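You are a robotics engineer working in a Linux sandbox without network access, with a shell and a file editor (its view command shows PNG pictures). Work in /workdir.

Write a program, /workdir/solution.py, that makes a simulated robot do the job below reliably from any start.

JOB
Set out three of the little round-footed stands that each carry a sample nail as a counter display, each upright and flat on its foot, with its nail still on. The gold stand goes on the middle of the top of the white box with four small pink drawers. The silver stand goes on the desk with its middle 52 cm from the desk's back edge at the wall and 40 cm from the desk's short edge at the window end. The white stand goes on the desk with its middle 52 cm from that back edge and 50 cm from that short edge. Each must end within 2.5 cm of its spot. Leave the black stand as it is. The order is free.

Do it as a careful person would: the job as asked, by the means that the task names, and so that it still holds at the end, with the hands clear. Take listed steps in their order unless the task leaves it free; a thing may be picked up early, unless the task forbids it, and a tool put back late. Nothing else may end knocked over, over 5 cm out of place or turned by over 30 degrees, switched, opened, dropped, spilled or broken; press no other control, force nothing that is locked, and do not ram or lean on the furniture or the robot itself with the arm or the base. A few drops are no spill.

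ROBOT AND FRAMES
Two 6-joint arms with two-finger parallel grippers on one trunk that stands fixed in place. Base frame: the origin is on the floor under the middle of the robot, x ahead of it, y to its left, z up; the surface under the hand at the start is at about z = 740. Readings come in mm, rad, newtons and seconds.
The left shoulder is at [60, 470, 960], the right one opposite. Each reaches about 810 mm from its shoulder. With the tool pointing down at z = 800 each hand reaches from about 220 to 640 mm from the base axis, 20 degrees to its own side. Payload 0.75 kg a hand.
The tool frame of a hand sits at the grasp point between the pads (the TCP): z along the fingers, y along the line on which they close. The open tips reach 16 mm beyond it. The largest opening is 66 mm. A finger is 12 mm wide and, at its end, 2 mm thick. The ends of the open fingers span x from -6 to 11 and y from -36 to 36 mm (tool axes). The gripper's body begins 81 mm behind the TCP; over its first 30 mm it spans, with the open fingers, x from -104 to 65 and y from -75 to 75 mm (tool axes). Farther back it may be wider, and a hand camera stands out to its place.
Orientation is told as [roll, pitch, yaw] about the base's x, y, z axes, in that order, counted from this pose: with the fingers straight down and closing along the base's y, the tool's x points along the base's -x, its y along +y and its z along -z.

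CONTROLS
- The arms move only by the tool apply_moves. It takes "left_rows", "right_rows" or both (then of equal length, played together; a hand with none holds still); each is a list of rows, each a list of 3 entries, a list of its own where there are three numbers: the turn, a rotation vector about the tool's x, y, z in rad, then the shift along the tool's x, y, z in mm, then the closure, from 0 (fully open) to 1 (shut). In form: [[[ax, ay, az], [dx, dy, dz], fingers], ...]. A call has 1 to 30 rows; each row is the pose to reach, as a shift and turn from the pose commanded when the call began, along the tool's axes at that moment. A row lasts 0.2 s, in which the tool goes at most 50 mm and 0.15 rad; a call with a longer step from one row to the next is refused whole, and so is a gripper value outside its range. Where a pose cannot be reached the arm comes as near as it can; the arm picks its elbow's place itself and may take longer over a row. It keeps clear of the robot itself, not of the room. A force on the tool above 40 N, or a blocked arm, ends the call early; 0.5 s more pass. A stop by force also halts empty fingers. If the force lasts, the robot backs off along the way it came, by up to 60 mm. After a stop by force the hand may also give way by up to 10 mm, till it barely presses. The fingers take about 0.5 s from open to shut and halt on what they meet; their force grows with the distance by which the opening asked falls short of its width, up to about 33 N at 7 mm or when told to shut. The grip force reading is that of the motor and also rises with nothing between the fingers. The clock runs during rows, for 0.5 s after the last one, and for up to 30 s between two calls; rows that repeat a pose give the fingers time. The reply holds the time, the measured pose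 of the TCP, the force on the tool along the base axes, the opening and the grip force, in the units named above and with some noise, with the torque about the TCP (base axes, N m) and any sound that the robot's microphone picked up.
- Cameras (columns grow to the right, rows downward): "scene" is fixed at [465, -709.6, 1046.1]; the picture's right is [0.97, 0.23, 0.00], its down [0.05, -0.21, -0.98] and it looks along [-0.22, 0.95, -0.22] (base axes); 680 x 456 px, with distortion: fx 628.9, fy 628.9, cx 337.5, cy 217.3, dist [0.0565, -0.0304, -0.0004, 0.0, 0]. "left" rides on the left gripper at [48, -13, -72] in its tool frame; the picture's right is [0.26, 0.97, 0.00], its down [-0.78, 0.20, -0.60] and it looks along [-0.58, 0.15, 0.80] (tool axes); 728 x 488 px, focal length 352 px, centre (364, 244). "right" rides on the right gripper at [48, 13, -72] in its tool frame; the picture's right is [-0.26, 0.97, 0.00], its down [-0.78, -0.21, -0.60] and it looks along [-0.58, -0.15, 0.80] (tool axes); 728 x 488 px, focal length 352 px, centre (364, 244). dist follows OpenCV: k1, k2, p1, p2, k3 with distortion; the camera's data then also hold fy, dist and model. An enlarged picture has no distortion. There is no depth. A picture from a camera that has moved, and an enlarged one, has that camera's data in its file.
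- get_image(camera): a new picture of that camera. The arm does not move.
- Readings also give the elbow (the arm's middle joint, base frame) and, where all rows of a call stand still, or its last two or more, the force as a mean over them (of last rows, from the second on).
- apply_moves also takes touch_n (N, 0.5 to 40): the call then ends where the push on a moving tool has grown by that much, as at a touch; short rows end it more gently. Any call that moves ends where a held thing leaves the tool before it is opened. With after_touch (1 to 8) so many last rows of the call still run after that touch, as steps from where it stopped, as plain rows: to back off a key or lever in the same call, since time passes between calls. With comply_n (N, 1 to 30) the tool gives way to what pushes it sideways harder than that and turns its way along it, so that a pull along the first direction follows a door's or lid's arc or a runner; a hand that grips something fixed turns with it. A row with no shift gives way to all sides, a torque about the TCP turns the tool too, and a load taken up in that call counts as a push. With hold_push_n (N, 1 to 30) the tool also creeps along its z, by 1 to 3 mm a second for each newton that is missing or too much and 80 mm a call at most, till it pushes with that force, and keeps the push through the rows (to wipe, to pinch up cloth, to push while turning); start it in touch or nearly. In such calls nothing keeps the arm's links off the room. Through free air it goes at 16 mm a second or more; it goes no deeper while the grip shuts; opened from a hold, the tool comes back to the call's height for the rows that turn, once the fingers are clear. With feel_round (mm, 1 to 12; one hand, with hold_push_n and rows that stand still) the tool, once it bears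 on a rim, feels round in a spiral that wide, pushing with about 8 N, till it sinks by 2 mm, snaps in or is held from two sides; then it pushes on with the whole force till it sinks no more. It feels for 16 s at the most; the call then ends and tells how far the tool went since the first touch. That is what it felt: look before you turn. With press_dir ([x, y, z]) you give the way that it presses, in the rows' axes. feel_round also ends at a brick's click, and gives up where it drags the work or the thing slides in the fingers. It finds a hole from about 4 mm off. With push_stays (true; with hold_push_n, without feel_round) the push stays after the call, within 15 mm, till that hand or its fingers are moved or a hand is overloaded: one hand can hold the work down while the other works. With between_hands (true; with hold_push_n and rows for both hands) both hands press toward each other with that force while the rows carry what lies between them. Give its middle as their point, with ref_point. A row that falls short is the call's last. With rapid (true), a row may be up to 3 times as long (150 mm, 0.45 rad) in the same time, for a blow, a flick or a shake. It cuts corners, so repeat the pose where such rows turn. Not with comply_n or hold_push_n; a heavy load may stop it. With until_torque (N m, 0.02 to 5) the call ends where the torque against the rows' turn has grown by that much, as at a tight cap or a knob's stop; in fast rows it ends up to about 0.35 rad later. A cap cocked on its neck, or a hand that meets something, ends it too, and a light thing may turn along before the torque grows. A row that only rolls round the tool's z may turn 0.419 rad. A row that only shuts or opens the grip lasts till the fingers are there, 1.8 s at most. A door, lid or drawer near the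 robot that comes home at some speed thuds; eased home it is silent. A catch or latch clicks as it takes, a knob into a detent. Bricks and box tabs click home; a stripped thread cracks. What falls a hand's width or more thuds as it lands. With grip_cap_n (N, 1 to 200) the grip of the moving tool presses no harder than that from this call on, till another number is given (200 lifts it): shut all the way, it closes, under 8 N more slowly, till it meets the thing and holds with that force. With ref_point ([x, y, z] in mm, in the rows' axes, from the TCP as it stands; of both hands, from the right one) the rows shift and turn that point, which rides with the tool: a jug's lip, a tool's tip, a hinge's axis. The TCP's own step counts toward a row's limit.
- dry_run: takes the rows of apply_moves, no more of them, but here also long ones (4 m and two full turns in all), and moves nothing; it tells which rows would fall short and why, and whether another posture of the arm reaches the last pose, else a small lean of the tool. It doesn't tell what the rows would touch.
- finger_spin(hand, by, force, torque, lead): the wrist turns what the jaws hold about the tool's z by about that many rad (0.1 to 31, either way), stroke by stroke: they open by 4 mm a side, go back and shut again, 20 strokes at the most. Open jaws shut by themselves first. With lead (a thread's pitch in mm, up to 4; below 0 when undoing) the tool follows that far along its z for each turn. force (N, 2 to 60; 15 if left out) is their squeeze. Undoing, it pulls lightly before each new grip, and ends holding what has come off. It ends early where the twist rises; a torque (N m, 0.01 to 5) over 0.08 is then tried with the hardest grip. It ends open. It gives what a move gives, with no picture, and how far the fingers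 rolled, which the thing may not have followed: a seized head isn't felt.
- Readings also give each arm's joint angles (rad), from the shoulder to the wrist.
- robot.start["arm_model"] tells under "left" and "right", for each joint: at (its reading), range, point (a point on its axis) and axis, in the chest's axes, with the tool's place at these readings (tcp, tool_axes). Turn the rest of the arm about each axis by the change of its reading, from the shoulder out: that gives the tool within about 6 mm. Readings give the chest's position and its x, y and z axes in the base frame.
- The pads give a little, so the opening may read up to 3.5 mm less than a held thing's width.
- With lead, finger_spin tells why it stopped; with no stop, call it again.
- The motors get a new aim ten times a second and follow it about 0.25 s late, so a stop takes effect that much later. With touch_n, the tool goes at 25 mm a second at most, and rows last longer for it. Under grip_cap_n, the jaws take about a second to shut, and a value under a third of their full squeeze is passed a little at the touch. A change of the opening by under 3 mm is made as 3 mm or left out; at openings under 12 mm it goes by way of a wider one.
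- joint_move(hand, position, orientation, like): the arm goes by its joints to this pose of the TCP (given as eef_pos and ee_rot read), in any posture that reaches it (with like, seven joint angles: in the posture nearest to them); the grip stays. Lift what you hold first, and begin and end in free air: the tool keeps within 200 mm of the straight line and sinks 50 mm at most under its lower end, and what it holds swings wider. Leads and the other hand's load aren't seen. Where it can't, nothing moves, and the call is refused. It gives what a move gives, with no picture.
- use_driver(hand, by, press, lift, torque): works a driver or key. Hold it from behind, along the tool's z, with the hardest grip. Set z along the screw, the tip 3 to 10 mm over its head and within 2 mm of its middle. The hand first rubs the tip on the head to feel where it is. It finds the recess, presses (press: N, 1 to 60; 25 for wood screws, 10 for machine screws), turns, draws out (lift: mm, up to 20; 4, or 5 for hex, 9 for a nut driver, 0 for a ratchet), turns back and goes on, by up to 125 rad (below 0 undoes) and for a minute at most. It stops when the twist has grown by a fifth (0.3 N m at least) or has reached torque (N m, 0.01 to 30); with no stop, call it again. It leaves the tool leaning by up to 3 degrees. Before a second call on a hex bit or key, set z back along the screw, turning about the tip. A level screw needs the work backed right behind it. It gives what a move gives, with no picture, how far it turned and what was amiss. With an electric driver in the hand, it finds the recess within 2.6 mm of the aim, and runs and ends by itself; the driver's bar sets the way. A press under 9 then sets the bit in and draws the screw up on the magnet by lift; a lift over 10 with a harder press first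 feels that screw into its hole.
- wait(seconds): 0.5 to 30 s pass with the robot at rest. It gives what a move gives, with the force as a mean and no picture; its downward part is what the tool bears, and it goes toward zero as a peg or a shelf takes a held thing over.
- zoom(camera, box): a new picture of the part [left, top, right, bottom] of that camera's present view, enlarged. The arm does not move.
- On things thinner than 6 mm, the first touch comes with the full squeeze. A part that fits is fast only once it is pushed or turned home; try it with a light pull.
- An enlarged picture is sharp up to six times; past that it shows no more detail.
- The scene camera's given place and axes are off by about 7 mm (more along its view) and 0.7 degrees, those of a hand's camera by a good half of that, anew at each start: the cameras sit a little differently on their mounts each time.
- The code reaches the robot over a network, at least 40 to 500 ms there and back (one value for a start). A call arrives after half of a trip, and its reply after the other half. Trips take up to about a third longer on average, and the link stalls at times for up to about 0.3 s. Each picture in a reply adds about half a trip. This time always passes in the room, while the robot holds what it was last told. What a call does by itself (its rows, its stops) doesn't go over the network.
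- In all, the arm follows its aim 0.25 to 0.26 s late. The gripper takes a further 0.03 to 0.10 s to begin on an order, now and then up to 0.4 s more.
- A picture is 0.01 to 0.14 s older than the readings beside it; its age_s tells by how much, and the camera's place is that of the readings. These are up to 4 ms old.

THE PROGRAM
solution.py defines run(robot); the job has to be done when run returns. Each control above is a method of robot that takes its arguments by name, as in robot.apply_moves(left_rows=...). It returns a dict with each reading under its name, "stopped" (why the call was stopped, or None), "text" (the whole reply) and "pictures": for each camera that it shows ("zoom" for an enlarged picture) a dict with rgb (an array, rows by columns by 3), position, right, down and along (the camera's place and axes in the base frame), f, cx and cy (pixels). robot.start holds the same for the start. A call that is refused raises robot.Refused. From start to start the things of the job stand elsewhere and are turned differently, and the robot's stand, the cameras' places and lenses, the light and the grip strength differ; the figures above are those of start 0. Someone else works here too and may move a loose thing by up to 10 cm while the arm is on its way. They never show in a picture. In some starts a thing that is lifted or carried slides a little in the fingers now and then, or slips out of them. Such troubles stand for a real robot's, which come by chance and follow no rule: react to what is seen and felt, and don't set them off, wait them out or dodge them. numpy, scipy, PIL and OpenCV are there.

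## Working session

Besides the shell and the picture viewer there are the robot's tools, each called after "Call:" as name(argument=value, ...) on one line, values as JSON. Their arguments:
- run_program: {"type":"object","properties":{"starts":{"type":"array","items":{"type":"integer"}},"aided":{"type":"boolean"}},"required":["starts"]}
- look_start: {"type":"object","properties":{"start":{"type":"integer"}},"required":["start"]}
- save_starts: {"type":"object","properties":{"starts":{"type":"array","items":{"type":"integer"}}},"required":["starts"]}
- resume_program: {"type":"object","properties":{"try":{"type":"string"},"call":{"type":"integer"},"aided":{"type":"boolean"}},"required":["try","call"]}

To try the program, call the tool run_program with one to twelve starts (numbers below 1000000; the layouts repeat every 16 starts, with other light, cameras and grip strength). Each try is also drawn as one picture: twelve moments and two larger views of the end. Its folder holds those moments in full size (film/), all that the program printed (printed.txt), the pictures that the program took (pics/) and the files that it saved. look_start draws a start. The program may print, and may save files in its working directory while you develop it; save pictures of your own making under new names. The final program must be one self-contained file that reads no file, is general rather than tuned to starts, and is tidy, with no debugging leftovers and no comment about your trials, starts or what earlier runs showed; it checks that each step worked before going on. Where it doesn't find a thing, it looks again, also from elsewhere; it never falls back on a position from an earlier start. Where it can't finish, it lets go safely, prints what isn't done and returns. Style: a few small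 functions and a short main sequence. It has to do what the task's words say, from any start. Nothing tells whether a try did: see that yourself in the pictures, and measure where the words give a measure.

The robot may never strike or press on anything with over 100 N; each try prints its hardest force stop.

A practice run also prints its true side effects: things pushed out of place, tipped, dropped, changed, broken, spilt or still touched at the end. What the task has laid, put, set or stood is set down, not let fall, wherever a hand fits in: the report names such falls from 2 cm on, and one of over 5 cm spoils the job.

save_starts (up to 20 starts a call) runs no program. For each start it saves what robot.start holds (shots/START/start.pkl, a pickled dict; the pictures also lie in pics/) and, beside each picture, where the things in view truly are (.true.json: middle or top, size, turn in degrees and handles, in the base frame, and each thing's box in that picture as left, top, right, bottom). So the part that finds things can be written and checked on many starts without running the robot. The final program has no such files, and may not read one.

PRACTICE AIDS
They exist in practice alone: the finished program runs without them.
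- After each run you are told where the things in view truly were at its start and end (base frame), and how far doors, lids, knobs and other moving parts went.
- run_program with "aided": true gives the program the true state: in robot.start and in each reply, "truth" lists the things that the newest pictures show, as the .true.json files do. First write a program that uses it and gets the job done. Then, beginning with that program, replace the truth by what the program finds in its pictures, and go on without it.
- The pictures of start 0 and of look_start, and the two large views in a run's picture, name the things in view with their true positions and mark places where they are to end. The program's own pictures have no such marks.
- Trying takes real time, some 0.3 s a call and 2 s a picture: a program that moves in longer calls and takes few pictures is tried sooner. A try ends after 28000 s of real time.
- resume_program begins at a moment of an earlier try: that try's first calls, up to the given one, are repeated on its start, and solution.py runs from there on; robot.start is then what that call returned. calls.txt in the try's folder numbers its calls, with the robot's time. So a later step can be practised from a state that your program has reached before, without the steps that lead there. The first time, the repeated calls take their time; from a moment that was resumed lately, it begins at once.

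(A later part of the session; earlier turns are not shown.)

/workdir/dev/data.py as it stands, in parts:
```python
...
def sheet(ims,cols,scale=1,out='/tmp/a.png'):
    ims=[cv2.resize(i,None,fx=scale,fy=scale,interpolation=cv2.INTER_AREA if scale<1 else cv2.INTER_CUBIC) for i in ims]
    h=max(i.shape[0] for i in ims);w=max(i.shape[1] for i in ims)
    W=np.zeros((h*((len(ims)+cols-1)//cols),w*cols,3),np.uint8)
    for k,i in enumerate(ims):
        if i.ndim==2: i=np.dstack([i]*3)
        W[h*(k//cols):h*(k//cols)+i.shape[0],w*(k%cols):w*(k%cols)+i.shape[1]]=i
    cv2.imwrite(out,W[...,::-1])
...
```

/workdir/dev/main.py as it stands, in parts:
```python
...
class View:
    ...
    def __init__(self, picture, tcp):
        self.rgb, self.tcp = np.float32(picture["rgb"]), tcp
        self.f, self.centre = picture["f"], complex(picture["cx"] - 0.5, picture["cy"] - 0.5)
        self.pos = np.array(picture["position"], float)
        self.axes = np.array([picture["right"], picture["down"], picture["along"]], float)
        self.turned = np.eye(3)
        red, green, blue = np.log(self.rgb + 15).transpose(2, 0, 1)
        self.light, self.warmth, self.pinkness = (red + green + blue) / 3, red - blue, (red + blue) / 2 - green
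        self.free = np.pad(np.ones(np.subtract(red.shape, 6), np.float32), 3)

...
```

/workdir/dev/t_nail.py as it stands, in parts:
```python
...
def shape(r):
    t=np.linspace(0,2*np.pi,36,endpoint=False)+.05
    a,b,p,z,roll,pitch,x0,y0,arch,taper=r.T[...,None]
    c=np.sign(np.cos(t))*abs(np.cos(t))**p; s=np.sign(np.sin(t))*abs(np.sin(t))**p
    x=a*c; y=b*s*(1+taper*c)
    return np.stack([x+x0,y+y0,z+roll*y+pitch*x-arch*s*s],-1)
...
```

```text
truly, at the end (base frame, mm): gold practice stand middle [395.0, 283.0, 852.0], turned -93.0 degrees; nail art organiser middle [398.0, 283.0, 785.0], turned 0.0 degrees; silver practice stand middle [431.0, 101.0, 761.0], turned -92.0 degrees; manicure desk top [555.0, -450.0, 740.0], turned -90.0 degrees; white practice stand middle [433.0, 2.0, 761.0], turned -93.0 degrees; case catch middle [399.0, 383.0, 842.0], turned to 0.0 degrees (shut 0.0, open 90.0); natural practice nail middle [395.0, 283.0, 873.0], turned -93.0 degrees; tips drawer middle [357.0, 280.0, 800.0], slid to 0.0 (shut 0.0, open 75.0); case lid middle [488.0, 425.0, 832.0], turned to -0.0 degrees (shut 0.0, open 100.0); used practice nail middle [310.0, -230.0, 782.0], turned -90.0 degrees; tools drawer middle [357.0, 280.0, 757.0], slid to 0.0 (shut 0.0, open 75.0); tape drawer middle [439.0, 280.0, 800.0], slid to 0.0 (shut 0.0, open 75.0); black practice stand middle [310.0, -230.0, 761.0], turned -90.0 degrees; travel case middle [483.0, 425.0, 788.0], turned -90.0 degrees; spare drawer middle [439.0, 280.0, 757.0], slid to 0.0 (shut 0.0, open 75.0); thirty second key middle [570.0, 293.0, 848.0], slid to -0.0 (shut 0.0, open 2.0)
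truly, parts that move: tips drawer slides from 0 (shut) to 75 (open) mm: 0 at the start, 0 to 0 on the way, 0 at the end; case catch turns from 0 (shut) to 90 (open) degrees: 0 at the start, 0 to 0 on the way, 0 at the end; tape drawer slides from 0 (shut) to 75 (open) mm: 0 at the start, 0 to 0 on the way, 0 at the end; sixty second key slides from 0 (shut) to 2 (open) mm: -0 at the start, -0 to -0 on the way, -0 at the end; tools drawer slides from 0 (shut) to 75 (open) mm: 0 at the start, 0 to 0 on the way, 0 at the end; thirty second key slides from 0 (shut) to 2 (open) mm: -0 at the start, -0 to -0 on the way, -0 at the end; spare drawer slides from 0 (shut) to 75 (open) mm: 0 at the start, 0 to 0 on the way, 0 at the end; case lid turns from 0 (shut) to 100 (open) degrees: -0 at the start, -0 to -0 on the way, -0 at the end

start 419: the program ran to its end; ended at 231 s after 189 calls; force stops 0; side effects: none; picture: runs/025_start419/film.png
truly, at the start (base frame, mm): gold practice stand middle [290.0, 40.0, 761.0], turned -90.0 degrees; nail art organiser middle [379.0, 168.0, 785.0], turned -159.0 degrees; silver practice stand middle [290.0, -60.0, 761.0], turned -90.0 degrees; white practice stand middle [310.0, -170.0, 761.0], turned -90.0 degrees; rough-edged practice nail middle [310.0, -170.0, 782.0], turned -90.0 degrees; natural practice nail middle [290.0, -60.0, 782.0], turned -90.0 degrees; tape drawer middle [339.0, 156.0, 800.0], slid to 0.0 (shut 0.0, open 75.0); tips drawer middle [416.0, 186.0, 800.0], slid to 0.0 (shut 0.0, open 75.0); used practice nail middle [310.0, -280.0, 782.0], turned -90.0 degrees; natural practice nail middle [290.0, 40.0, 782.0], turned -90.0 degrees; case catch middle [399.0, 333.0, 842.0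], turned to 0.0 degrees (shut 0.0, open 90.0); black practice stand middle [310.0, -280.0, 761.0], turned -90.0 degrees; pad dish middle [452.0, -200.0, 748.0], turned -90.0 degrees; cotton pad middle [452.0, -200.0, 745.0], its own corners [[418.0, -181.0, 745.0], [427.0, -230.0, 745.0], [486.0, -219.0, 745.0], [477.0, -170.0, 745.0]], 100% lying open; dispenser lid middle [564.0, -170.0, 838.0], turned to 0.0 degrees (shut 0.0, open 125.0); dispenser pump head middle [565.0, -170.0, 786.0], turned -90.0 degrees
truly, at the end (base frame, mm): gold practice stand middle [375.0, 169.0, 852.0], turned -88.0 degrees; nail art organiser middle [379.0, 168.0, 785.0], turned -159.0 degrees; silver practice stand middle [430.0, 47.0, 761.0], turned -61.0 degrees; manicure desk top [555.0, -500.0, 740.0], turned -90.0 degrees; white practice stand middle [432.0, -44.0, 761.0], turned -85.0 degrees; case catch middle [399.0, 333.0, 842.0], turned to 0.0 degrees (shut 0.0, open 90.0); used practice nail middle [310.0, -280.0, 782.0], turned -90.0 degrees; natural practice nail middle [375.0, 169.0, 873.0], turned -88.0 degrees; case lid middle [488.0, 375.0, 832.0], turned to -0.0 degrees (shut 0.0, open 100.0); black practice stand middle [310.0, -280.0, 761.0], turned -90.0 degrees; tape drawer middle [339.0, 156.0, 800.0], slid to 0.0 (shut 0.0, open 75.0); travel case middle [483.0, 375.0, 788.0], turned -90.0 degrees; tips drawer middle [416.0, 186.0, 800.0], slid to 0.0 (shut 0.0, open 75.0); cotton pad middle [450.0, -320.0, 741.0], its own corners [[413.0, -307.0, 741.0], [430.0, -354.0, 741.0], [487.0, -333.0, 741.0], [470.0, -286.0, 741.0]], 100% lying open; tools drawer middle [416.0, 186.0, 757.0], slid to 0.0 (shut 0.0, open 75.0); thirty second key middle [570.0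, 243.0, 848.0], slid to -0.0 (shut 0.0, open 2.0)
truly, parts that move: tape drawer slides from 0 (shut) to 75 (open) mm: 0 at the start, 0 to 0 on the way, 0 at the end; tips drawer slides from 0 (shut) to 75 (open) mm: 0 at the start, 0 to 0 on the way, 0 at the end; case catch turns from 0 (shut) to 90 (open) degrees: 0 at the start, 0 to 0 on the way, 0 at the end; dispenser lid turns from 0 (shut) to 125 (open) degrees: 0 at the start, 0 to 0 on the way, 0 at the end; sixty second key slides from 0 (shut) to 2 (open) mm: -0 at the start, -0 to -0 on the way, -0 at the end; thirty second key slides from 0 (shut) to 2 (open) mm: -0 at the start, -0 to -0 on the way, -0 at the end; case lid turns from 0 (shut) to 100 (open) degrees: -0 at the start, -0 to -0 on the way, -0 at the end; spare drawer slides from 0 (shut) to 75 (open) mm: 0 at the start, 0 to 0 on the way, 0 at the end

start 421: the program ran to its end; ended at 276 s after 178 calls; force stops 0; side effects: none; picture: runs/025_start421/film.png
truly, at the start (base frame, mm): gold practice stand middle [290.0, 90.0, 761.0], turned -90.0 degrees; nail art organiser middle [391.0, 246.0, 785.0], turned 51.0 degrees; silver practice stand middle [290.0, -10.0, 761.0], turned -90.0 degrees; white practice stand middle [310.0, -120.0, 761.0], turned -90.0 degrees; tips drawer middle [368.0, 212.0, 800.0], slid to 0.0 (shut 0.0, open 75.0); case catch middle [399.0, 383.0, 842.0], turned to 0.0 degrees (shut 0.0, open 90.0); tape drawer middle [419.0, 276.0, 800.0], slid to 0.0 (shut 0.0, open 75.0); rough-edged practice nail middle [310.0, -120.0, 782.0], turned -90.0 degrees; natural practice nail middle [290.0, -10.0, 782.0], turned -90.0 degrees; tools drawer middle [368.0, 212.0, 757.0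], slid to 0.0 (shut 0.0, open 75.0); spare drawer middle [419.0, 276.0, 757.0], slid to 0.0 (shut 0.0, open 75.0); natural practice nail middle [290.0, 90.0, 782.0], turned -90.0 degrees; sixty second key middle [570.0, 207.0, 848.0], slid to -0.0 (shut 0.0, open 2.0); thirty second key middle [570.0, 293.0, 848.0], slid to -0.0 (shut 0.0, open 2.0); used practice nail middle [310.0, -230.0, 782.0], turned -90.0 degrees; case lid middle [488.0, 425.0, 832.0], turned to -0.0 degrees (shut 0.0, open 100.0)
truly, at the end (base frame, mm): gold practice stand middle [393.0, 247.0, 852.0], turned -96.0 degrees; nail art organiser middle [391.0, 246.0, 785.0], turned 51.0 degrees; silver practice stand middle [432.0, 98.0, 761.0], turned -50.0 degrees; manicure desk top [555.0, -450.0, 740.0], turned -90.0 degrees; white practice stand middle [432.0, 1.0, 761.0], turned -89.0 degrees; case catch middle [399.0, 383.0, 842.0], turned to 0.0 degrees (shut 0.0, open 90.0); natural practice nail middle [393.0, 247.0, 873.0], turned -96.0 degrees; used practice nail middle [310.0, -230.0, 782.0], turned -90.0 degrees; tape drawer middle [419.0, 276.0, 800.0], slid to 0.0 (shut 0.0, open 75.0); case lid middle [488.0, 425.0, 832.0], turned to -0.0 degrees (shut 0.0, open 100.0); tips drawer middle [368.0, 212.0, 800.0], slid to 0.0 (shut 0.0, open 75.0); black practice stand middle [310.0, -230.0, 761.0], turned -90.0 degrees; spare drawer middle [419.0, 276.0, 757.0], slid to 0.0 (shut 0.0, open 75.0); tools drawer middle [368.0, 212.0, 757.0], slid to 0.0 (shut 0.0, open 75.0); travel case middle [483.0, 425.0, 788.0], turned -90.0 degrees; thirty second key middle [570.0, 293.0, 848.0], slid to -0.0 (shut 0.0, open 2.0)
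truly, parts that move: tips drawer slides from 0 (shut) to 75 (open) mm: 0 at the start, 0 to 0 on the way, 0 at the end; case catch turns from 0 (shut) to 90 (open) degrees: 0 at the start, 0 to 0 on the way, 0 at the end; tape drawer slides from 0 (shut) to 75 (open) mm: 0 at the start, 0 to 0 on the way, 0 at the end; tools drawer slides from 0 (shut) to 75 (open) mm: 0 at the start, 0 to 0 on the way, 0 at the end; spare drawer slides from 0 (shut) to 75 (open) mm: 0 at the start, 0 to 0 on the way, 0 at the end; sixty second key slides from 0 (shut) to 2 (open) mm: -0 at the start, -0 to -0 on the way, -0 at the end; thirty second key slides from 0 (shut) to 2 (open) mm: -0 at the start, -0 to -0 on the way, -0 at the end; case lid turns from 0 (shut) to 100 (open) degrees: -0 at the start, -0 to -0 on the way, -0 at the end

start 422: the program ran to its end; ended at 249 s after 178 calls; force stops 0; side effects: none; picture: runs/025_start422/film.png
truly, at the start (base frame, mm): gold practice stand middle [390.0, -10.0, 761.0], turned -90.0 degrees; nail art organiser middle [529.0, 140.0, 785.0], turned 82.0 degrees; silver practice stand middle [390.0, -110.0, 761.0], turned -90.0 degrees; manicure desk top [655.0, -550.0, 740.0], turned -90.0 degrees; white practice stand middle [410.0, -220.0, 761.0], turned -90.0 degrees; rough-edged practice nail middle [410.0, -220.0, 782.0], turned -90.0 degrees; natural practice nail middle [390.0, -110.0, 782.0], turned -90.0 degrees; used practice nail middle [410.0, -330.0, 782.0], turned -90.0 degrees; natural practice nail middle [390.0, -10.0, 782.0], turned -90.0 degrees; case catch middle [499.0, 283.0, 842.0], turned to 0.0 degrees (shut 0.0, open 90.0); tips drawer middle [527.0, 99.0, 800.0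], slid to 0.0 (shut 0.0, open 75.0); tape drawer middle [538.0, 180.0, 800.0], slid to 0.0 (shut 0.0, open 75.0); black practice stand middle [410.0, -330.0, 761.0], turned -90.0 degrees; spare drawer middle [538.0, 180.0, 757.0], slid to 0.0 (shut 0.0, open 75.0); pad dish middle [552.0, -250.0, 748.0], turned -90.0 degrees; cotton pad middle [552.0, -250.0, 745.0], its own corners [[518.0, -231.0, 745.0], [527.0, -280.0, 745.0], [586.0, -270.0, 745.0], [577.0, -220.0, 745.0]], 100% lying open
truly, at the end (base frame, mm): gold practice stand middle [527.0, 140.0, 852.0], turned -95.0 degrees; nail art organiser middle [529.0, 140.0, 785.0], turned 82.0 degrees; silver practice stand middle [526.0, 1.0, 761.0], turned -64.0 degrees; manicure desk top [655.0, -550.0, 740.0], turned -90.0 degrees; white practice stand middle [526.0, -98.0, 761.0], turned -86.0 degrees; used practice nail middle [410.0, -330.0, 782.0], turned -90.0 degrees; case catch middle [499.0, 283.0, 842.0], turned to 0.0 degrees (shut 0.0, open 90.0); black practice stand middle [410.0, -330.0, 761.0], turned -90.0 degrees; case lid middle [588.0, 325.0, 832.0], turned to -0.0 degrees (shut 0.0, open 100.0); natural practice nail middle [527.0, 140.0, 873.0], turned -95.0 degrees; cotton pad middle [550.0, -370.0, 741.0], its own corners [[513.0, -357.0, 741.0], [530.0, -404.0, 741.0], [587.0, -383.0, 741.0], [570.0, -336.0, 741.0]], 100% lying open; tape drawer middle [538.0, 180.0, 800.0], slid to 0.0 (shut 0.0, open 75.0); travel case middle [584.0, 325.0, 788.0], turned -90.0 degrees
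truly, parts that move: case catch turns from 0 (shut) to 90 (open) degrees: 0 at the start, 0 to 0 on the way, 0 at the end; tips drawer slides from 0 (shut) to 75 (open) mm: 0 at the start, 0 to 0 on the way, 0 at the end; tape drawer slides from 0 (shut) to 75 (open) mm: 0 at the start, 0 to 0 on the way, 0 at the end; spare drawer slides from 0 (shut) to 75 (open) mm: 0 at the start, 0 to 0 on the way, 0 at the end; case lid turns from 0 (shut) to 100 (open) degrees: -0 at the start, -0 to -0 on the way, -0 at the end; sixty second key slides from 0 (shut) to 2 (open) mm: -0 at the start, -0 to -0 on the way, -0 at the end; dispenser lid turns from 0 (shut) to 125 (open) degrees: 0 at the start, 0 to 0 on the way, 0 at the end; thirty second key slides from 0 (shut) to 2 (open) mm: -0 at the start, -0 to -0 on the way, -0 at the end

start 423: the program ran to its end; ended at 319 s after 239 calls; force stops 0; side effects: none; picture: runs/025_start423/film.png
truly, at the start (base frame, mm): gold practice stand middle [390.0, 40.0, 761.0], turned -90.0 degrees; nail art organiser middle [479.0, 198.0, 785.0], turned -129.0 degrees; silver practice stand middle [390.0, -60.0, 761.0], turned -90.0 degrees; white practice stand middle [410.0, -170.0, 761.0], turned -90.0 degrees; tape drawer middle [451.0, 168.0, 800.0], slid to 0.0 (shut 0.0, open 75.0); tips drawer middle [502.0, 232.0, 800.0], slid to 0.0 (shut 0.0, open 75.0); case catch middle [499.0, 333.0, 842.0], turned to 0.0 degrees (shut 0.0, open 90.0); spare drawer middle [451.0, 168.0, 757.0], slid to 0.0 (shut 0.0, open 75.0); rough-edged practice nail middle [410.0, -170.0, 782.0], turned -90.0 degrees; natural practice nail middle [390.0, 40.0, 782.0], turned -90.0 degrees; natural practice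 nail middle [390.0, -60.0, 782.0], turned -90.0 degrees; tools drawer middle [502.0, 232.0, 757.0], slid to 0.0 (shut 0.0, open 75.0); used practice nail middle [410.0, -280.0, 782.0], turned -90.0 degrees; black practice stand middle [410.0, -280.0, 761.0], turned -90.0 degrees; case lid middle [588.0, 375.0, 832.0], turned to -0.0 degrees (shut 0.0, open 100.0); sixty second key middle [670.0, 157.0, 848.0], slid to -0.0 (shut 0.0, open 2.0)
truly, at the end (base frame, mm): gold practice stand middle [479.0, 199.0, 852.0], turned -92.0 degrees; nail art organiser middle [479.0, 198.0, 785.0], turned -129.0 degrees; silver practice stand middle [532.0, 53.0, 761.0], turned -26.0 degrees; manicure desk top [655.0, -500.0, 740.0], turned -90.0 degrees; white practice stand middle [539.0, -44.0, 761.0], turned -89.0 degrees; case catch middle [499.0, 333.0, 842.0], turned to 0.0 degrees (shut 0.0, open 90.0); used practice nail middle [410.0, -280.0, 782.0], turned -90.0 degrees; natural practice nail middle [479.0, 199.0, 873.0], turned -92.0 degrees; black practice stand middle [410.0, -280.0, 761.0], turned -90.0 degrees; tips drawer middle [502.0, 232.0, 800.0], slid to 0.0 (shut 0.0, open 75.0); tape drawer middle [451.0, 168.0, 800.0], slid to 0.0 (shut 0.0, open 75.0); case lid middle [588.0, 375.0, 832.0], turned to -0.0 degrees (shut 0.0, open 100.0); tools drawer middle [502.0, 232.0, 757.0], slid to 0.0 (shut 0.0, open 75.0); spare drawer middle [451.0, 168.0, 757.0], slid to 0.0 (shut 0.0, open 75.0); travel case middle [583.0, 375.0, 788.0], turned -90.0 degrees; cotton pad middle [550.0, -320.0, 741.0], its own corners [[513.0, -307.0, 741.0], [530.0, -354.0, 741.0], [587.0, -333.0, 741.0], [570.0, -286.0, 741.0]], 100% lying open
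truly, parts that move: tape drawer slides from 0 (shut) to 75 (open) mm: 0 at the start, 0 to 0 on the way, 0 at the end; tips drawer slides from 0 (shut) to 75 (open) mm: 0 at the start, 0 to 0 on the way, 0 at the end; case catch turns from 0 (shut) to 90 (open) degrees: 0 at the start, 0 to 0 on the way, 0 at the end; spare drawer slides from 0 (shut) to 75 (open) mm: 0 at the start, 0 to 0 on the way, 0 at the end; tools drawer slides from 0 (shut) to 75 (open) mm: 0 at the start, 0 to 0 on the way, 0 at the end; case lid turns from 0 (shut) to 100 (open) degrees: -0 at the start, -0 to -0 on the way, -0 at the end; sixty second key slides from 0 (shut) to 2 (open) mm: -0 at the start, -0 to -0 on the way, -0 at the end; thirty second key slides from 0 (shut) to 2 (open) mm: -0 at the start, -0 to -0 on the way, -0 at the end

start 452: the program ran to its end; ended at 209 s after 163 calls; force stops 0; side effects: none; picture: runs/025_start452/film.png
truly, at the start (base frame, mm): gold practice stand middle [390.0, 90.0, 761.0], turned -90.0 degrees; nail art organiser middle [503.0, 239.0, 785.0], turned 80.0 degrees; silver practice stand middle [390.0, -10.0, 761.0], turned -90.0 degrees; manicure desk top [655.0, -450.0, 740.0], turned -90.0 degrees; white practice stand middle [410.0, -120.0, 761.0], turned -90.0 degrees; rough-edged practice nail middle [410.0, -120.0, 782.0], turned -90.0 degrees; natural practice nail middle [390.0, -10.0, 782.0], turned -90.0 degrees; used practice nail middle [410.0, -230.0, 782.0], turned -90.0 degrees; natural practice nail middle [390.0, 90.0, 782.0], turned -90.0 degrees; black practice stand middle [410.0, -230.0, 761.0], turned -90.0 degrees; pad dish middle [552.0, -150.0, 748.0], turned -90.0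 degrees; cotton pad middle [552.0, -150.0, 745.0], its own corners [[518.0, -131.0, 745.0], [527.0, -180.0, 745.0], [586.0, -170.0, 745.0], [577.0, -120.0, 745.0]], 100% lying open; dispenser lid middle [664.0, -120.0, 838.0], turned to 0.0 degrees (shut 0.0, open 125.0); dispenser pump head middle [665.0, -120.0, 786.0], turned -90.0 degrees; cotton pad middle [550.0, -270.0, 741.0], its own corners [[513.0, -257.0, 741.0], [530.0, -304.0, 741.0], [587.0, -283.0, 741.0], [570.0, -236.0, 741.0]], 100% lying open; pink gel polish brush cap middle [660.0, -30.0, 778.0], turned -107.0 degrees
truly, at the end (base frame, mm): gold practice stand middle [500.0, 238.0, 852.0], turned -92.0 degrees; nail art organiser middle [503.0, 239.0, 785.0], turned 80.0 degrees; silver practice stand middle [513.0, 99.0, 761.0], turned -57.0 degrees; manicure desk top [655.0, -450.0, 740.0], turned -90.0 degrees; white practice stand middle [525.0, 4.0, 761.0], turned -77.0 degrees; case catch middle [499.0, 383.0, 842.0], turned to 0.0 degrees (shut 0.0, open 90.0); natural practice nail middle [500.0, 238.0, 873.0], turned -92.0 degrees; used practice nail middle [410.0, -230.0, 782.0], turned -90.0 degrees; black practice stand middle [410.0, -230.0, 761.0], turned -90.0 degrees; case lid middle [588.0, 425.0, 832.0], turned to -0.0 degrees (shut 0.0, open 100.0); travel case middle [584.0, 425.0, 788.0], turned -90.0 degrees; cotton pad middle [550.0, -270.0, 741.0], its own corners [[513.0, -257.0, 741.0], [530.0, -304.0, 741.0], [587.0, -283.0, 741.0], [570.0, -236.0, 741.0]], 100% lying open
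truly, parts that move: dispenser lid turns from 0 (shut) to 125 (open) degrees: 0 at the start, 0 to 0 on the way, 0 at the end; sixty second key slides from 0 (shut) to 2 (open) mm: -0 at the start, -0 to -0 on the way, -0 at the end; thirty second key slides from 0 (shut) to 2 (open) mm: -0 at the start, -0 to -0 on the way, -0 at the end; case lid turns from 0 (shut) to 100 (open) degrees: -0 at the start, -0 to -0 on the way, -0 at the end; case catch turns from 0 (shut) to 90 (open) degrees: 0 at the start, 0 to 0 on the way, 0 at the end
```

```bash
cd /workdir && for d in runs/025_*; do echo "$d: $(cat $d/printed.txt | tr '\n' '|')"; done; ls runs/025_start452/film; python3 - <<'E'
import sys,glob,json,cv2,numpy as np
sys.path.insert(0,'dev')
from data import sheet
END={412:[(455,146),(475,-6),(480,-104)],413:[(422,204),(434,44),(430,-51)],414:[(495,149),(530,4),(531,-97)],415:[(515,140),(533,0),(532,-100)],416:[(441,144),(478,-7),(478,-104)],417:[(456,183),(477,54),(477,-45)],418:[(395,283),(431,101),(433,2)],419:[(375,169),(430,47),(432,-44)],421:[(393,247),(432,98),(432,1)],422:[(527,140),(526,1),(526,-98)],423:[(479,199),(532,53),(539,-44)],452:[(500,238),(513,99),(525,4)]}
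ims=[]
for s,P in END.items():
    Z=sorted(glob.glob(f'runs/025_start{s}/pics/*_zoom.json'))
    n=[int(z.split('/')[-1][:3]) for z in Z]; cut=max(i for i in range(1,len(n)) if n[i]-n[i-1]>20)
    for p,z in zip(P,(852,761,761)):
        best=None
        for j in Z[cut:]:
            c=json.load(open(j)); q=np.array([c['right'],c['down'],c['along']])@(np.r_[p,z]-c['position']); u=c['f']*q[:2]/q[2]+[c['cx'],c['cy']]
            e=np.linalg.norm(u-[364,244])
            if best is None or e<best[0]: best=e,j
        im=cv2.imread(best[1].replace('json','png'))[...,::-1]; h,w=im.shape[:2]; im=im[h//2-190:h//2+190,w//2-190:w//2+190].copy(); cv2.putText(im,str(s),(5,35),0,1.2,(0,0,255),3); ims.append(im)
sheet(ims,6,0.6)
E
```

```text
runs/025_start412: 
runs/025_start413: 
runs/025_start414: 
runs/025_start415: 
runs/025_start416: 
runs/025_start417: 
runs/025_start418: 
runs/025_start419: 
runs/025_start421: 
runs/025_start422: 
runs/025_start423: 
runs/025_start452: 
00_0s.png
01_18s.png
02_29s.png
03_46s.png
04_64s.png
05_82s.png
06_95s.png
07_112s.png
08_134s.png
09_161s.png
10_180s.png
11_209s.png
```

View /tmp/a.png

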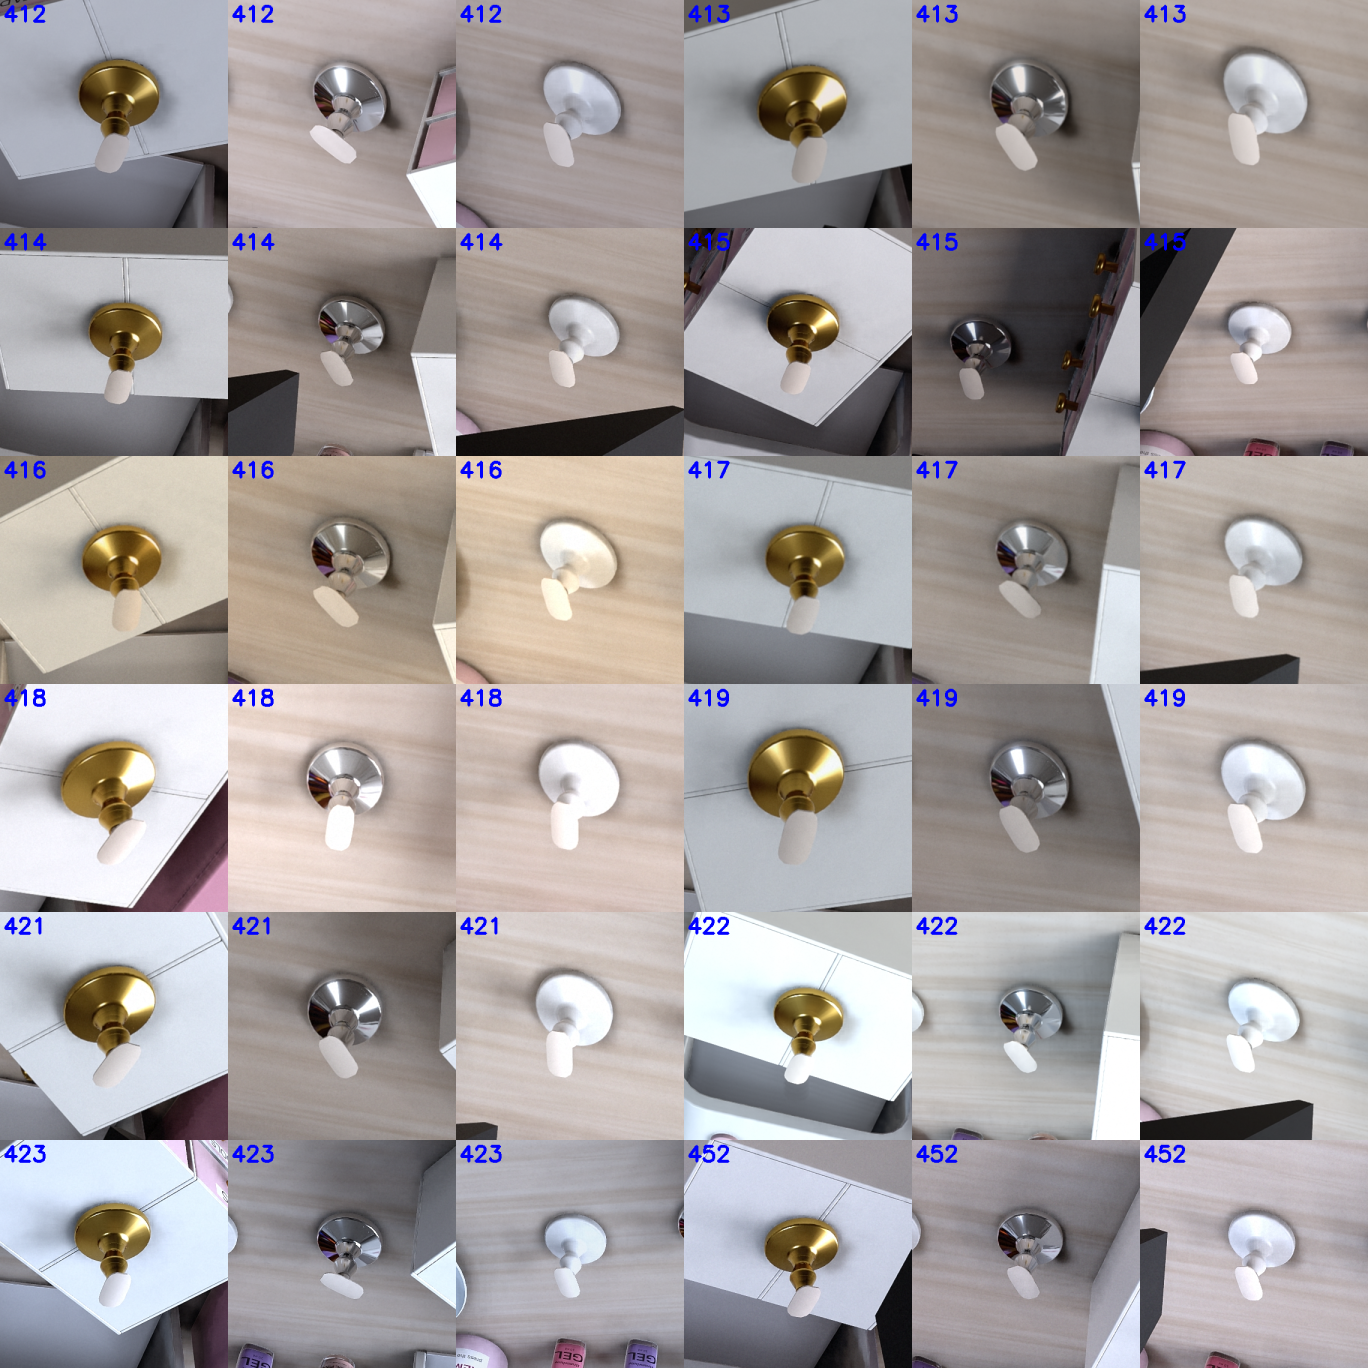

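Call:
run_program(starts=[424,425,426,427])

```text
start 424: the program ran to its end; ended at 272 s after 178 calls; force stops 0; side effects: none; picture: runs/026_start424/film.png
truly, at the start (base frame, mm): gold practice stand middle [290.0, 90.0, 761.0], turned -90.0 degrees; nail art organiser middle [421.0, 261.0, 785.0], turned 1.0 degrees; silver practice stand middle [290.0, -10.0, 761.0], turned -90.0 degrees; white practice stand middle [310.0, -120.0, 761.0], turned -90.0 degrees; tips drawer middle [380.0, 257.0, 800.0], slid to 0.0 (shut 0.0, open 75.0); case catch middle [399.0, 383.0, 842.0], turned to 0.0 degrees (shut 0.0, open 90.0); rough-edged practice nail middle [310.0, -120.0, 782.0], turned -90.0 degrees; natural practice nail middle [290.0, -10.0, 782.0], turned -90.0 degrees; tape drawer middle [462.0, 258.0, 800.0], slid to 0.0 (shut 0.0, open 75.0); tools drawer middle [380.0, 257.0, 757.0], slid to 0.0 (shut 0.0, open 75.0); used practice nail middle [310.0, -230.0, 782.0], turned -90.0 degrees; sixty second key middle [570.0, 207.0, 848.0], slid to -0.0 (shut 0.0, open 2.0); thirty second key middle [570.0, 293.0, 848.0], slid to -0.0 (shut 0.0, open 2.0); natural practice nail middle [290.0, 90.0, 782.0], turned -90.0 degrees; spare drawer middle [462.0, 258.0, 757.0], slid to 0.0 (shut 0.0, open 75.0); case lid middle [488.0, 425.0, 832.0], turned to -0.0 degrees (shut 0.0, open 100.0)
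truly, at the end (base frame, mm): gold practice stand middle [417.0, 260.0, 852.0], turned -93.0 degrees; nail art organiser middle [421.0, 261.0, 785.0], turned 1.0 degrees; silver practice stand middle [435.0, 100.0, 761.0], turned -92.0 degrees; manicure desk top [555.0, -450.0, 740.0], turned -90.0 degrees; white practice stand middle [436.0, 6.0, 761.0], turned -82.0 degrees; case catch middle [399.0, 383.0, 842.0], turned to 0.0 degrees (shut 0.0, open 90.0); natural practice nail middle [417.0, 260.0, 873.0], turned -93.0 degrees; tips drawer middle [380.0, 257.0, 800.0], slid to 0.0 (shut 0.0, open 75.0); case lid middle [488.0, 425.0, 832.0], turned to -0.0 degrees (shut 0.0, open 100.0); used practice nail middle [310.0, -230.0, 782.0], turned -90.0 degrees; tools drawer middle [380.0, 257.0, 757.0], slid to 0.0 (shut 0.0, open 75.0); black practice stand middle [310.0, -230.0, 761.0], turned -90.0 degrees; tape drawer middle [462.0, 258.0, 800.0], slid to 0.0 (shut 0.0, open 75.0); travel case middle [483.0, 425.0, 788.0], turned -90.0 degrees; spare drawer middle [462.0, 258.0, 757.0], slid to 0.0 (shut 0.0, open 75.0); thirty second key middle [570.0, 293.0, 848.0], slid to -0.0 (shut 0.0, open 2.0)
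truly, parts that move: tips drawer slides from 0 (shut) to 75 (open) mm: 0 at the start, 0 to 0 on the way, 0 at the end; case catch turns from 0 (shut) to 90 (open) degrees: 0 at the start, 0 to 0 on the way, 0 at the end; tape drawer slides from 0 (shut) to 75 (open) mm: 0 at the start, 0 to 0 on the way, 0 at the end; tools drawer slides from 0 (shut) to 75 (open) mm: 0 at the start, 0 to 0 on the way, 0 at the end; sixty second key slides from 0 (shut) to 2 (open) mm: -0 at the start, -0 to -0 on the way, -0 at the end; thirty second key slides from 0 (shut) to 2 (open) mm: -0 at the start, -0 to -0 on the way, -0 at the end; spare drawer slides from 0 (shut) to 75 (open) mm: 0 at the start, 0 to 0 on the way, 0 at the end; case lid turns from 0 (shut) to 100 (open) degrees: -0 at the start, -0 to -0 on the way, -0 at the end

start 425: the program ran to its end; ended at 264 s after 179 calls; force stops 0; side effects: none; picture: runs/026_start425/film.png
truly, at the start (base frame, mm): gold practice stand middle [340.0, 40.0, 761.0], turned -90.0 degrees; nail art organiser middle [471.0, 202.0, 785.0], turned -67.0 degrees; silver practice stand middle [340.0, -60.0, 761.0], turned -90.0 degrees; white practice stand middle [360.0, -170.0, 761.0], turned -90.0 degrees; rough-edged practice nail middle [360.0, -170.0, 782.0], turned -90.0 degrees; natural practice nail middle [340.0, -60.0, 782.0], turned -90.0 degrees; tips drawer middle [452.0, 239.0, 800.0], slid to 0.0 (shut 0.0, open 75.0); case catch middle [449.0, 333.0, 842.0], turned to 0.0 degrees (shut 0.0, open 90.0); tape drawer middle [484.0, 163.0, 800.0], slid to 0.0 (shut 0.0, open 75.0); used practice nail middle [360.0, -280.0, 782.0], turned -90.0 degrees; pad dish middle [502.0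, -200.0, 748.0], turned -90.0 degrees; cotton pad middle [502.0, -200.0, 745.0], its own corners [[468.0, -181.0, 745.0], [477.0, -230.0, 745.0], [536.0, -219.0, 745.0], [527.0, -170.0, 745.0]], 100% lying open; dispenser lid middle [614.0, -170.0, 838.0], turned to 0.0 degrees (shut 0.0, open 125.0); tools drawer middle [452.0, 239.0, 757.0], slid to 0.0 (shut 0.0, open 75.0); black practice stand middle [360.0, -280.0, 761.0], turned -90.0 degrees; natural practice nail middle [340.0, 40.0, 782.0], turned -90.0 degrees
truly, at the end (base frame, mm): gold practice stand middle [469.0, 204.0, 852.0], turned -92.0 degrees; nail art organiser middle [471.0, 202.0, 785.0], turned -67.0 degrees; silver practice stand middle [474.0, 50.0, 761.0], turned -53.0 degrees; manicure desk top [605.0, -500.0, 740.0], turned -90.0 degrees; white practice stand middle [474.0, -49.0, 761.0], turned -87.0 degrees; case catch middle [449.0, 333.0, 842.0], turned to 0.0 degrees (shut 0.0, open 90.0); used practice nail middle [360.0, -280.0, 782.0], turned -90.0 degrees; natural practice nail middle [469.0, 204.0, 873.0], turned -92.0 degrees; black practice stand middle [360.0, -280.0, 761.0], turned -90.0 degrees; tips drawer middle [452.0, 239.0, 800.0], slid to 0.0 (shut 0.0, open 75.0); case lid middle [538.0, 375.0, 832.0], turned to -0.0 degrees (shut 0.0, open 100.0); tools drawer middle [452.0, 239.0, 757.0], slid to 0.0 (shut 0.0, open 75.0); travel case middle [533.0, 375.0, 788.0], turned -90.0 degrees; cotton pad middle [500.0, -320.0, 741.0], its own corners [[463.0, -307.0, 741.0], [480.0, -354.0, 741.0], [537.0, -333.0, 741.0], [520.0, -286.0, 741.0]], 100% lying open; tape drawer middle [484.0, 163.0, 800.0], slid to 0.0 (shut 0.0, open 75.0); spare drawer middle [484.0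, 163.0, 757.0], slid to 0.0 (shut 0.0, open 75.0)
truly, parts that move: tips drawer slides from 0 (shut) to 75 (open) mm: 0 at the start, 0 to 0 on the way, 0 at the end; case catch turns from 0 (shut) to 90 (open) degrees: 0 at the start, 0 to 0 on the way, 0 at the end; tape drawer slides from 0 (shut) to 75 (open) mm: 0 at the start, 0 to 0 on the way, 0 at the end; dispenser lid turns from 0 (shut) to 125 (open) degrees: 0 at the start, 0 to 0 on the way, 0 at the end; tools drawer slides from 0 (shut) to 75 (open) mm: 0 at the start, 0 to 0 on the way, 0 at the end; spare drawer slides from 0 (shut) to 75 (open) mm: 0 at the start, 0 to 0 on the way, 0 at the end; sixty second key slides from 0 (shut) to 2 (open) mm: -0 at the start, -0 to -0 on the way, -0 at the end; thirty second key slides from 0 (shut) to 2 (open) mm: -0 at the start, -0 to -0 on the way, -0 at the end

start 426: the program ran to its end; ended at 291 s after 206 calls; force stops 0; side effects: none; picture: runs/026_start426/film.png
truly, at the start (base frame, mm): gold practice stand middle [390.0, 40.0, 761.0], turned -90.0 degrees; nail art organiser middle [502.0, 181.0, 785.0], turned -86.0 degrees; silver practice stand middle [390.0, -60.0, 761.0], turned -90.0 degrees; white practice stand middle [410.0, -170.0, 761.0], turned -90.0 degrees; rough-edged practice nail middle [410.0, -170.0, 782.0], turned -90.0 degrees; natural practice nail middle [390.0, 40.0, 782.0], turned -90.0 degrees; natural practice nail middle [390.0, -60.0, 782.0], turned -90.0 degrees; used practice nail middle [410.0, -280.0, 782.0], turned -90.0 degrees; tape drawer middle [502.0, 140.0, 800.0], slid to 0.0 (shut 0.0, open 75.0); tips drawer middle [496.0, 222.0, 800.0], slid to 0.0 (shut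 0.0, open 75.0); black practice stand middle [410.0, -280.0, 761.0], turned -90.0 degrees; spare drawer middle [502.0, 140.0, 757.0], slid to 0.0 (shut 0.0, open 75.0); case catch middle [499.0, 333.0, 842.0], turned to 0.0 degrees (shut 0.0, open 90.0); tools drawer middle [496.0, 222.0, 757.0], slid to 0.0 (shut 0.0, open 75.0); pad dish middle [552.0, -200.0, 748.0], turned -90.0 degrees; cotton pad middle [552.0, -200.0, 745.0], its own corners [[518.0, -181.0, 745.0], [527.0, -230.0, 745.0], [586.0, -220.0, 745.0], [577.0, -170.0, 745.0]], 100% lying open
truly, at the end (base frame, mm): gold practice stand middle [496.0, 182.0, 852.0], turned -93.0 degrees; nail art organiser middle [502.0, 181.0, 785.0], turned -86.0 degrees; silver practice stand middle [528.0, 50.0, 761.0], turned -37.0 degrees; manicure desk top [655.0, -500.0, 740.0], turned -90.0 degrees; white practice stand middle [517.0, -50.0, 761.0], turned -85.0 degrees; case catch middle [499.0, 333.0, 842.0], turned to 0.0 degrees (shut 0.0, open 90.0); used practice nail middle [410.0, -280.0, 782.0], turned -90.0 degrees; black practice stand middle [410.0, -280.0, 761.0], turned -90.0 degrees; natural practice nail middle [496.0, 182.0, 873.0], turned -93.0 degrees; tips drawer middle [496.0, 222.0, 800.0], slid to 0.0 (shut 0.0, open 75.0); case lid middle [588.0, 375.0, 832.0], turned to -0.0 degrees (shut 0.0, open 100.0); tools drawer middle [496.0, 222.0, 757.0], slid to 0.0 (shut 0.0, open 75.0); travel case middle [584.0, 375.0, 788.0], turned -90.0 degrees; tape drawer middle [502.0, 140.0, 800.0], slid to 0.0 (shut 0.0, open 75.0); cotton pad middle [550.0, -320.0, 741.0], its own corners [[513.0, -307.0, 741.0], [530.0, -354.0, 741.0], [587.0, -333.0, 741.0], [570.0, -286.0, 741.0]],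 100% lying open
truly, parts that move: tape drawer slides from 0 (shut) to 75 (open) mm: 0 at the start, 0 to 0 on the way, 0 at the end; tips drawer slides from 0 (shut) to 75 (open) mm: 0 at the start, 0 to 0 on the way, 0 at the end; spare drawer slides from 0 (shut) to 75 (open) mm: 0 at the start, 0 to 0 on the way, 0 at the end; case catch turns from 0 (shut) to 90 (open) degrees: 0 at the start, 0 to 0 on the way, 0 at the end; tools drawer slides from 0 (shut) to 75 (open) mm: 0 at the start, 0 to 0 on the way, 0 at the end; sixty second key slides from 0 (shut) to 2 (open) mm: -0 at the start, -0 to -0 on the way, -0 at the end; thirty second key slides from 0 (shut) to 2 (open) mm: -0 at the start, -0 to -0 on the way, -0 at the end; case lid turns from 0 (shut) to 100 (open) degrees: -0 at the start, -0 to -0 on the way, -0 at the end

start 427: the program ran to its end; ended at 248 s after 177 calls; force stops 0; side effects: none; picture: runs/026_start427/film.png
truly, at the start (base frame, mm): gold practice stand middle [290.0, 40.0, 761.0], turned -90.0 degrees; nail art organiser middle [428.0, 167.0, 785.0], turned -174.0 degrees; silver practice stand middle [290.0, -60.0, 761.0], turned -90.0 degrees; white practice stand middle [310.0, -170.0, 761.0], turned -90.0 degrees; tape drawer middle [387.0, 166.0, 800.0], slid to 0.0 (shut 0.0, open 75.0); rough-edged practice nail middle [310.0, -170.0, 782.0], turned -90.0 degrees; case catch middle [399.0, 333.0, 842.0], turned to 0.0 degrees (shut 0.0, open 90.0); tips drawer middle [469.0, 174.0, 800.0], slid to 0.0 (shut 0.0, open 75.0); natural practice nail middle [290.0, 40.0, 782.0], turned -90.0 degrees; natural practice nail middle [290.0, -60.0, 782.0], turned -90.0 degrees; used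 practice nail middle [310.0, -280.0, 782.0], turned -90.0 degrees; sixty second key middle [570.0, 157.0, 848.0], slid to -0.0 (shut 0.0, open 2.0); thirty second key middle [570.0, 243.0, 848.0], slid to -0.0 (shut 0.0, open 2.0); dispenser lid middle [564.0, -170.0, 838.0], turned to 0.0 degrees (shut 0.0, open 125.0); black practice stand middle [310.0, -280.0, 761.0], turned -90.0 degrees; dispenser pump head middle [565.0, -170.0, 786.0], turned -90.0 degrees
truly, at the end (base frame, mm): gold practice stand middle [417.0, 161.0, 852.0], turned -91.0 degrees; nail art organiser middle [428.0, 167.0, 785.0], turned -174.0 degrees; silver practice stand middle [432.0, 51.0, 761.0], turned -30.0 degrees; manicure desk top [555.0, -500.0, 740.0], turned -90.0 degrees; white practice stand middle [432.0, -43.0, 761.0], turned -93.0 degrees; case catch middle [399.0, 333.0, 842.0], turned to 0.0 degrees (shut 0.0, open 90.0); used practice nail middle [310.0, -280.0, 782.0], turned -90.0 degrees; case lid middle [488.0, 375.0, 832.0], turned to -0.0 degrees (shut 0.0, open 100.0); black practice stand middle [310.0, -280.0, 761.0], turned -90.0 degrees; natural practice nail middle [417.0, 161.0, 873.0], turned -91.0 degrees; travel case middle [484.0, 375.0, 788.0], turned -90.0 degrees; tape drawer middle [387.0, 166.0, 800.0], slid to 0.0 (shut 0.0, open 75.0); cotton pad middle [450.0, -320.0, 741.0], its own corners [[413.0, -307.0, 741.0], [430.0, -354.0, 741.0], [487.0, -333.0, 741.0], [470.0, -286.0, 741.0]], 100% lying open; tips drawer middle [469.0, 174.0, 800.0], slid to 0.0 (shut 0.0, open 75.0); thirty second key middle [570.0, 243.0, 848.0], slid to -0.0 (shut 0.0, open 2.0); pad dish middle [452.0, -200.0, 748.0], turned -90.0 degrees
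truly, parts that move: tape drawer slides from 0 (shut) to 75 (open) mm: 0 at the start, 0 to 0 on the way, 0 at the end; case catch turns from 0 (shut) to 90 (open) degrees: 0 at the start, 0 to 0 on the way, 0 at the end; tips drawer slides from 0 (shut) to 75 (open) mm: 0 at the start, 0 to 0 on the way, 0 at the end; sixty second key slides from 0 (shut) to 2 (open) mm: -0 at the start, -0 to -0 on the way, -0 at the end; thirty second key slides from 0 (shut) to 2 (open) mm: -0 at the start, -0 to -0 on the way, -0 at the end; dispenser lid turns from 0 (shut) to 125 (open) degrees: 0 at the start, 0 to 0 on the way, 0 at the end; case lid turns from 0 (shut) to 100 (open) degrees: -0 at the start, -0 to -0 on the way, -0 at the end; spare drawer slides from 0 (shut) to 75 (open) mm: 0 at the start, 0 to 0 on the way, 0 at the end
```

```bash
cd /workdir && cmp solution.py dev/final_025.py && cmp solution.py runs/026_start427/solution.py && echo same; for d in runs/026_*; do echo "$d: $(cat $d/printed.txt | tr '\n' '|')"; done; python3 - <<'E'
import sys,glob,json,cv2,numpy as np
sys.path.insert(0,'dev')
from data import sheet
END={424:[(417,260),(435,100),(436,6)],425:[(469,204),(474,50),(474,-49)],426:[(496,182),(528,50),(517,-50)],427:[(417,161),(432,51),(432,-43)]}
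ims=[]
for s,P in END.items():
    Z=sorted(glob.glob(f'runs/026_start{s}/pics/*_zoom.json'))
    n=[int(z.split('/')[-1][:3]) for z in Z]; cut=max(i for i in range(1,len(n)) if n[i]-n[i-1]>20)
    for p,z in zip(P,(852,761,761)):
        best=None
        for j in Z[cut:]:
            c=json.load(open(j)); q=np.array([c['right'],c['down'],c['along']])@(np.r_[p,z]-c['position']); u=c['f']*q[:2]/q[2]+[c['cx'],c['cy']]
            e=np.linalg.norm(u-[364,244])
            if best is None or e<best[0]: best=e,j
        im=cv2.imread(best[1].replace('json','png'))[...,::-1]; h,w=im.shape[:2]; im=im[h//2-190:h//2+190,w//2-190:w//2+190].copy(); cv2.putText(im,str(s),(5,35),0,1.2,(0,0,255),3); ims.append(im)
sheet(ims,6,0.6)
E
```

```text
same
runs/026_start424: 
runs/026_start425: 
runs/026_start426: 
runs/026_start427: 
```

View /tmp/a.png

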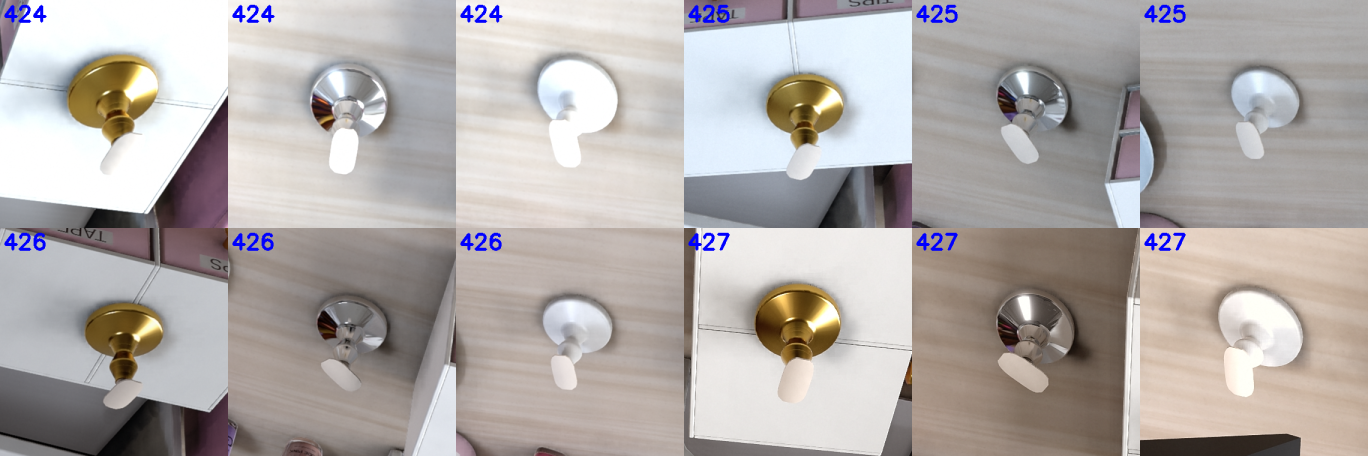

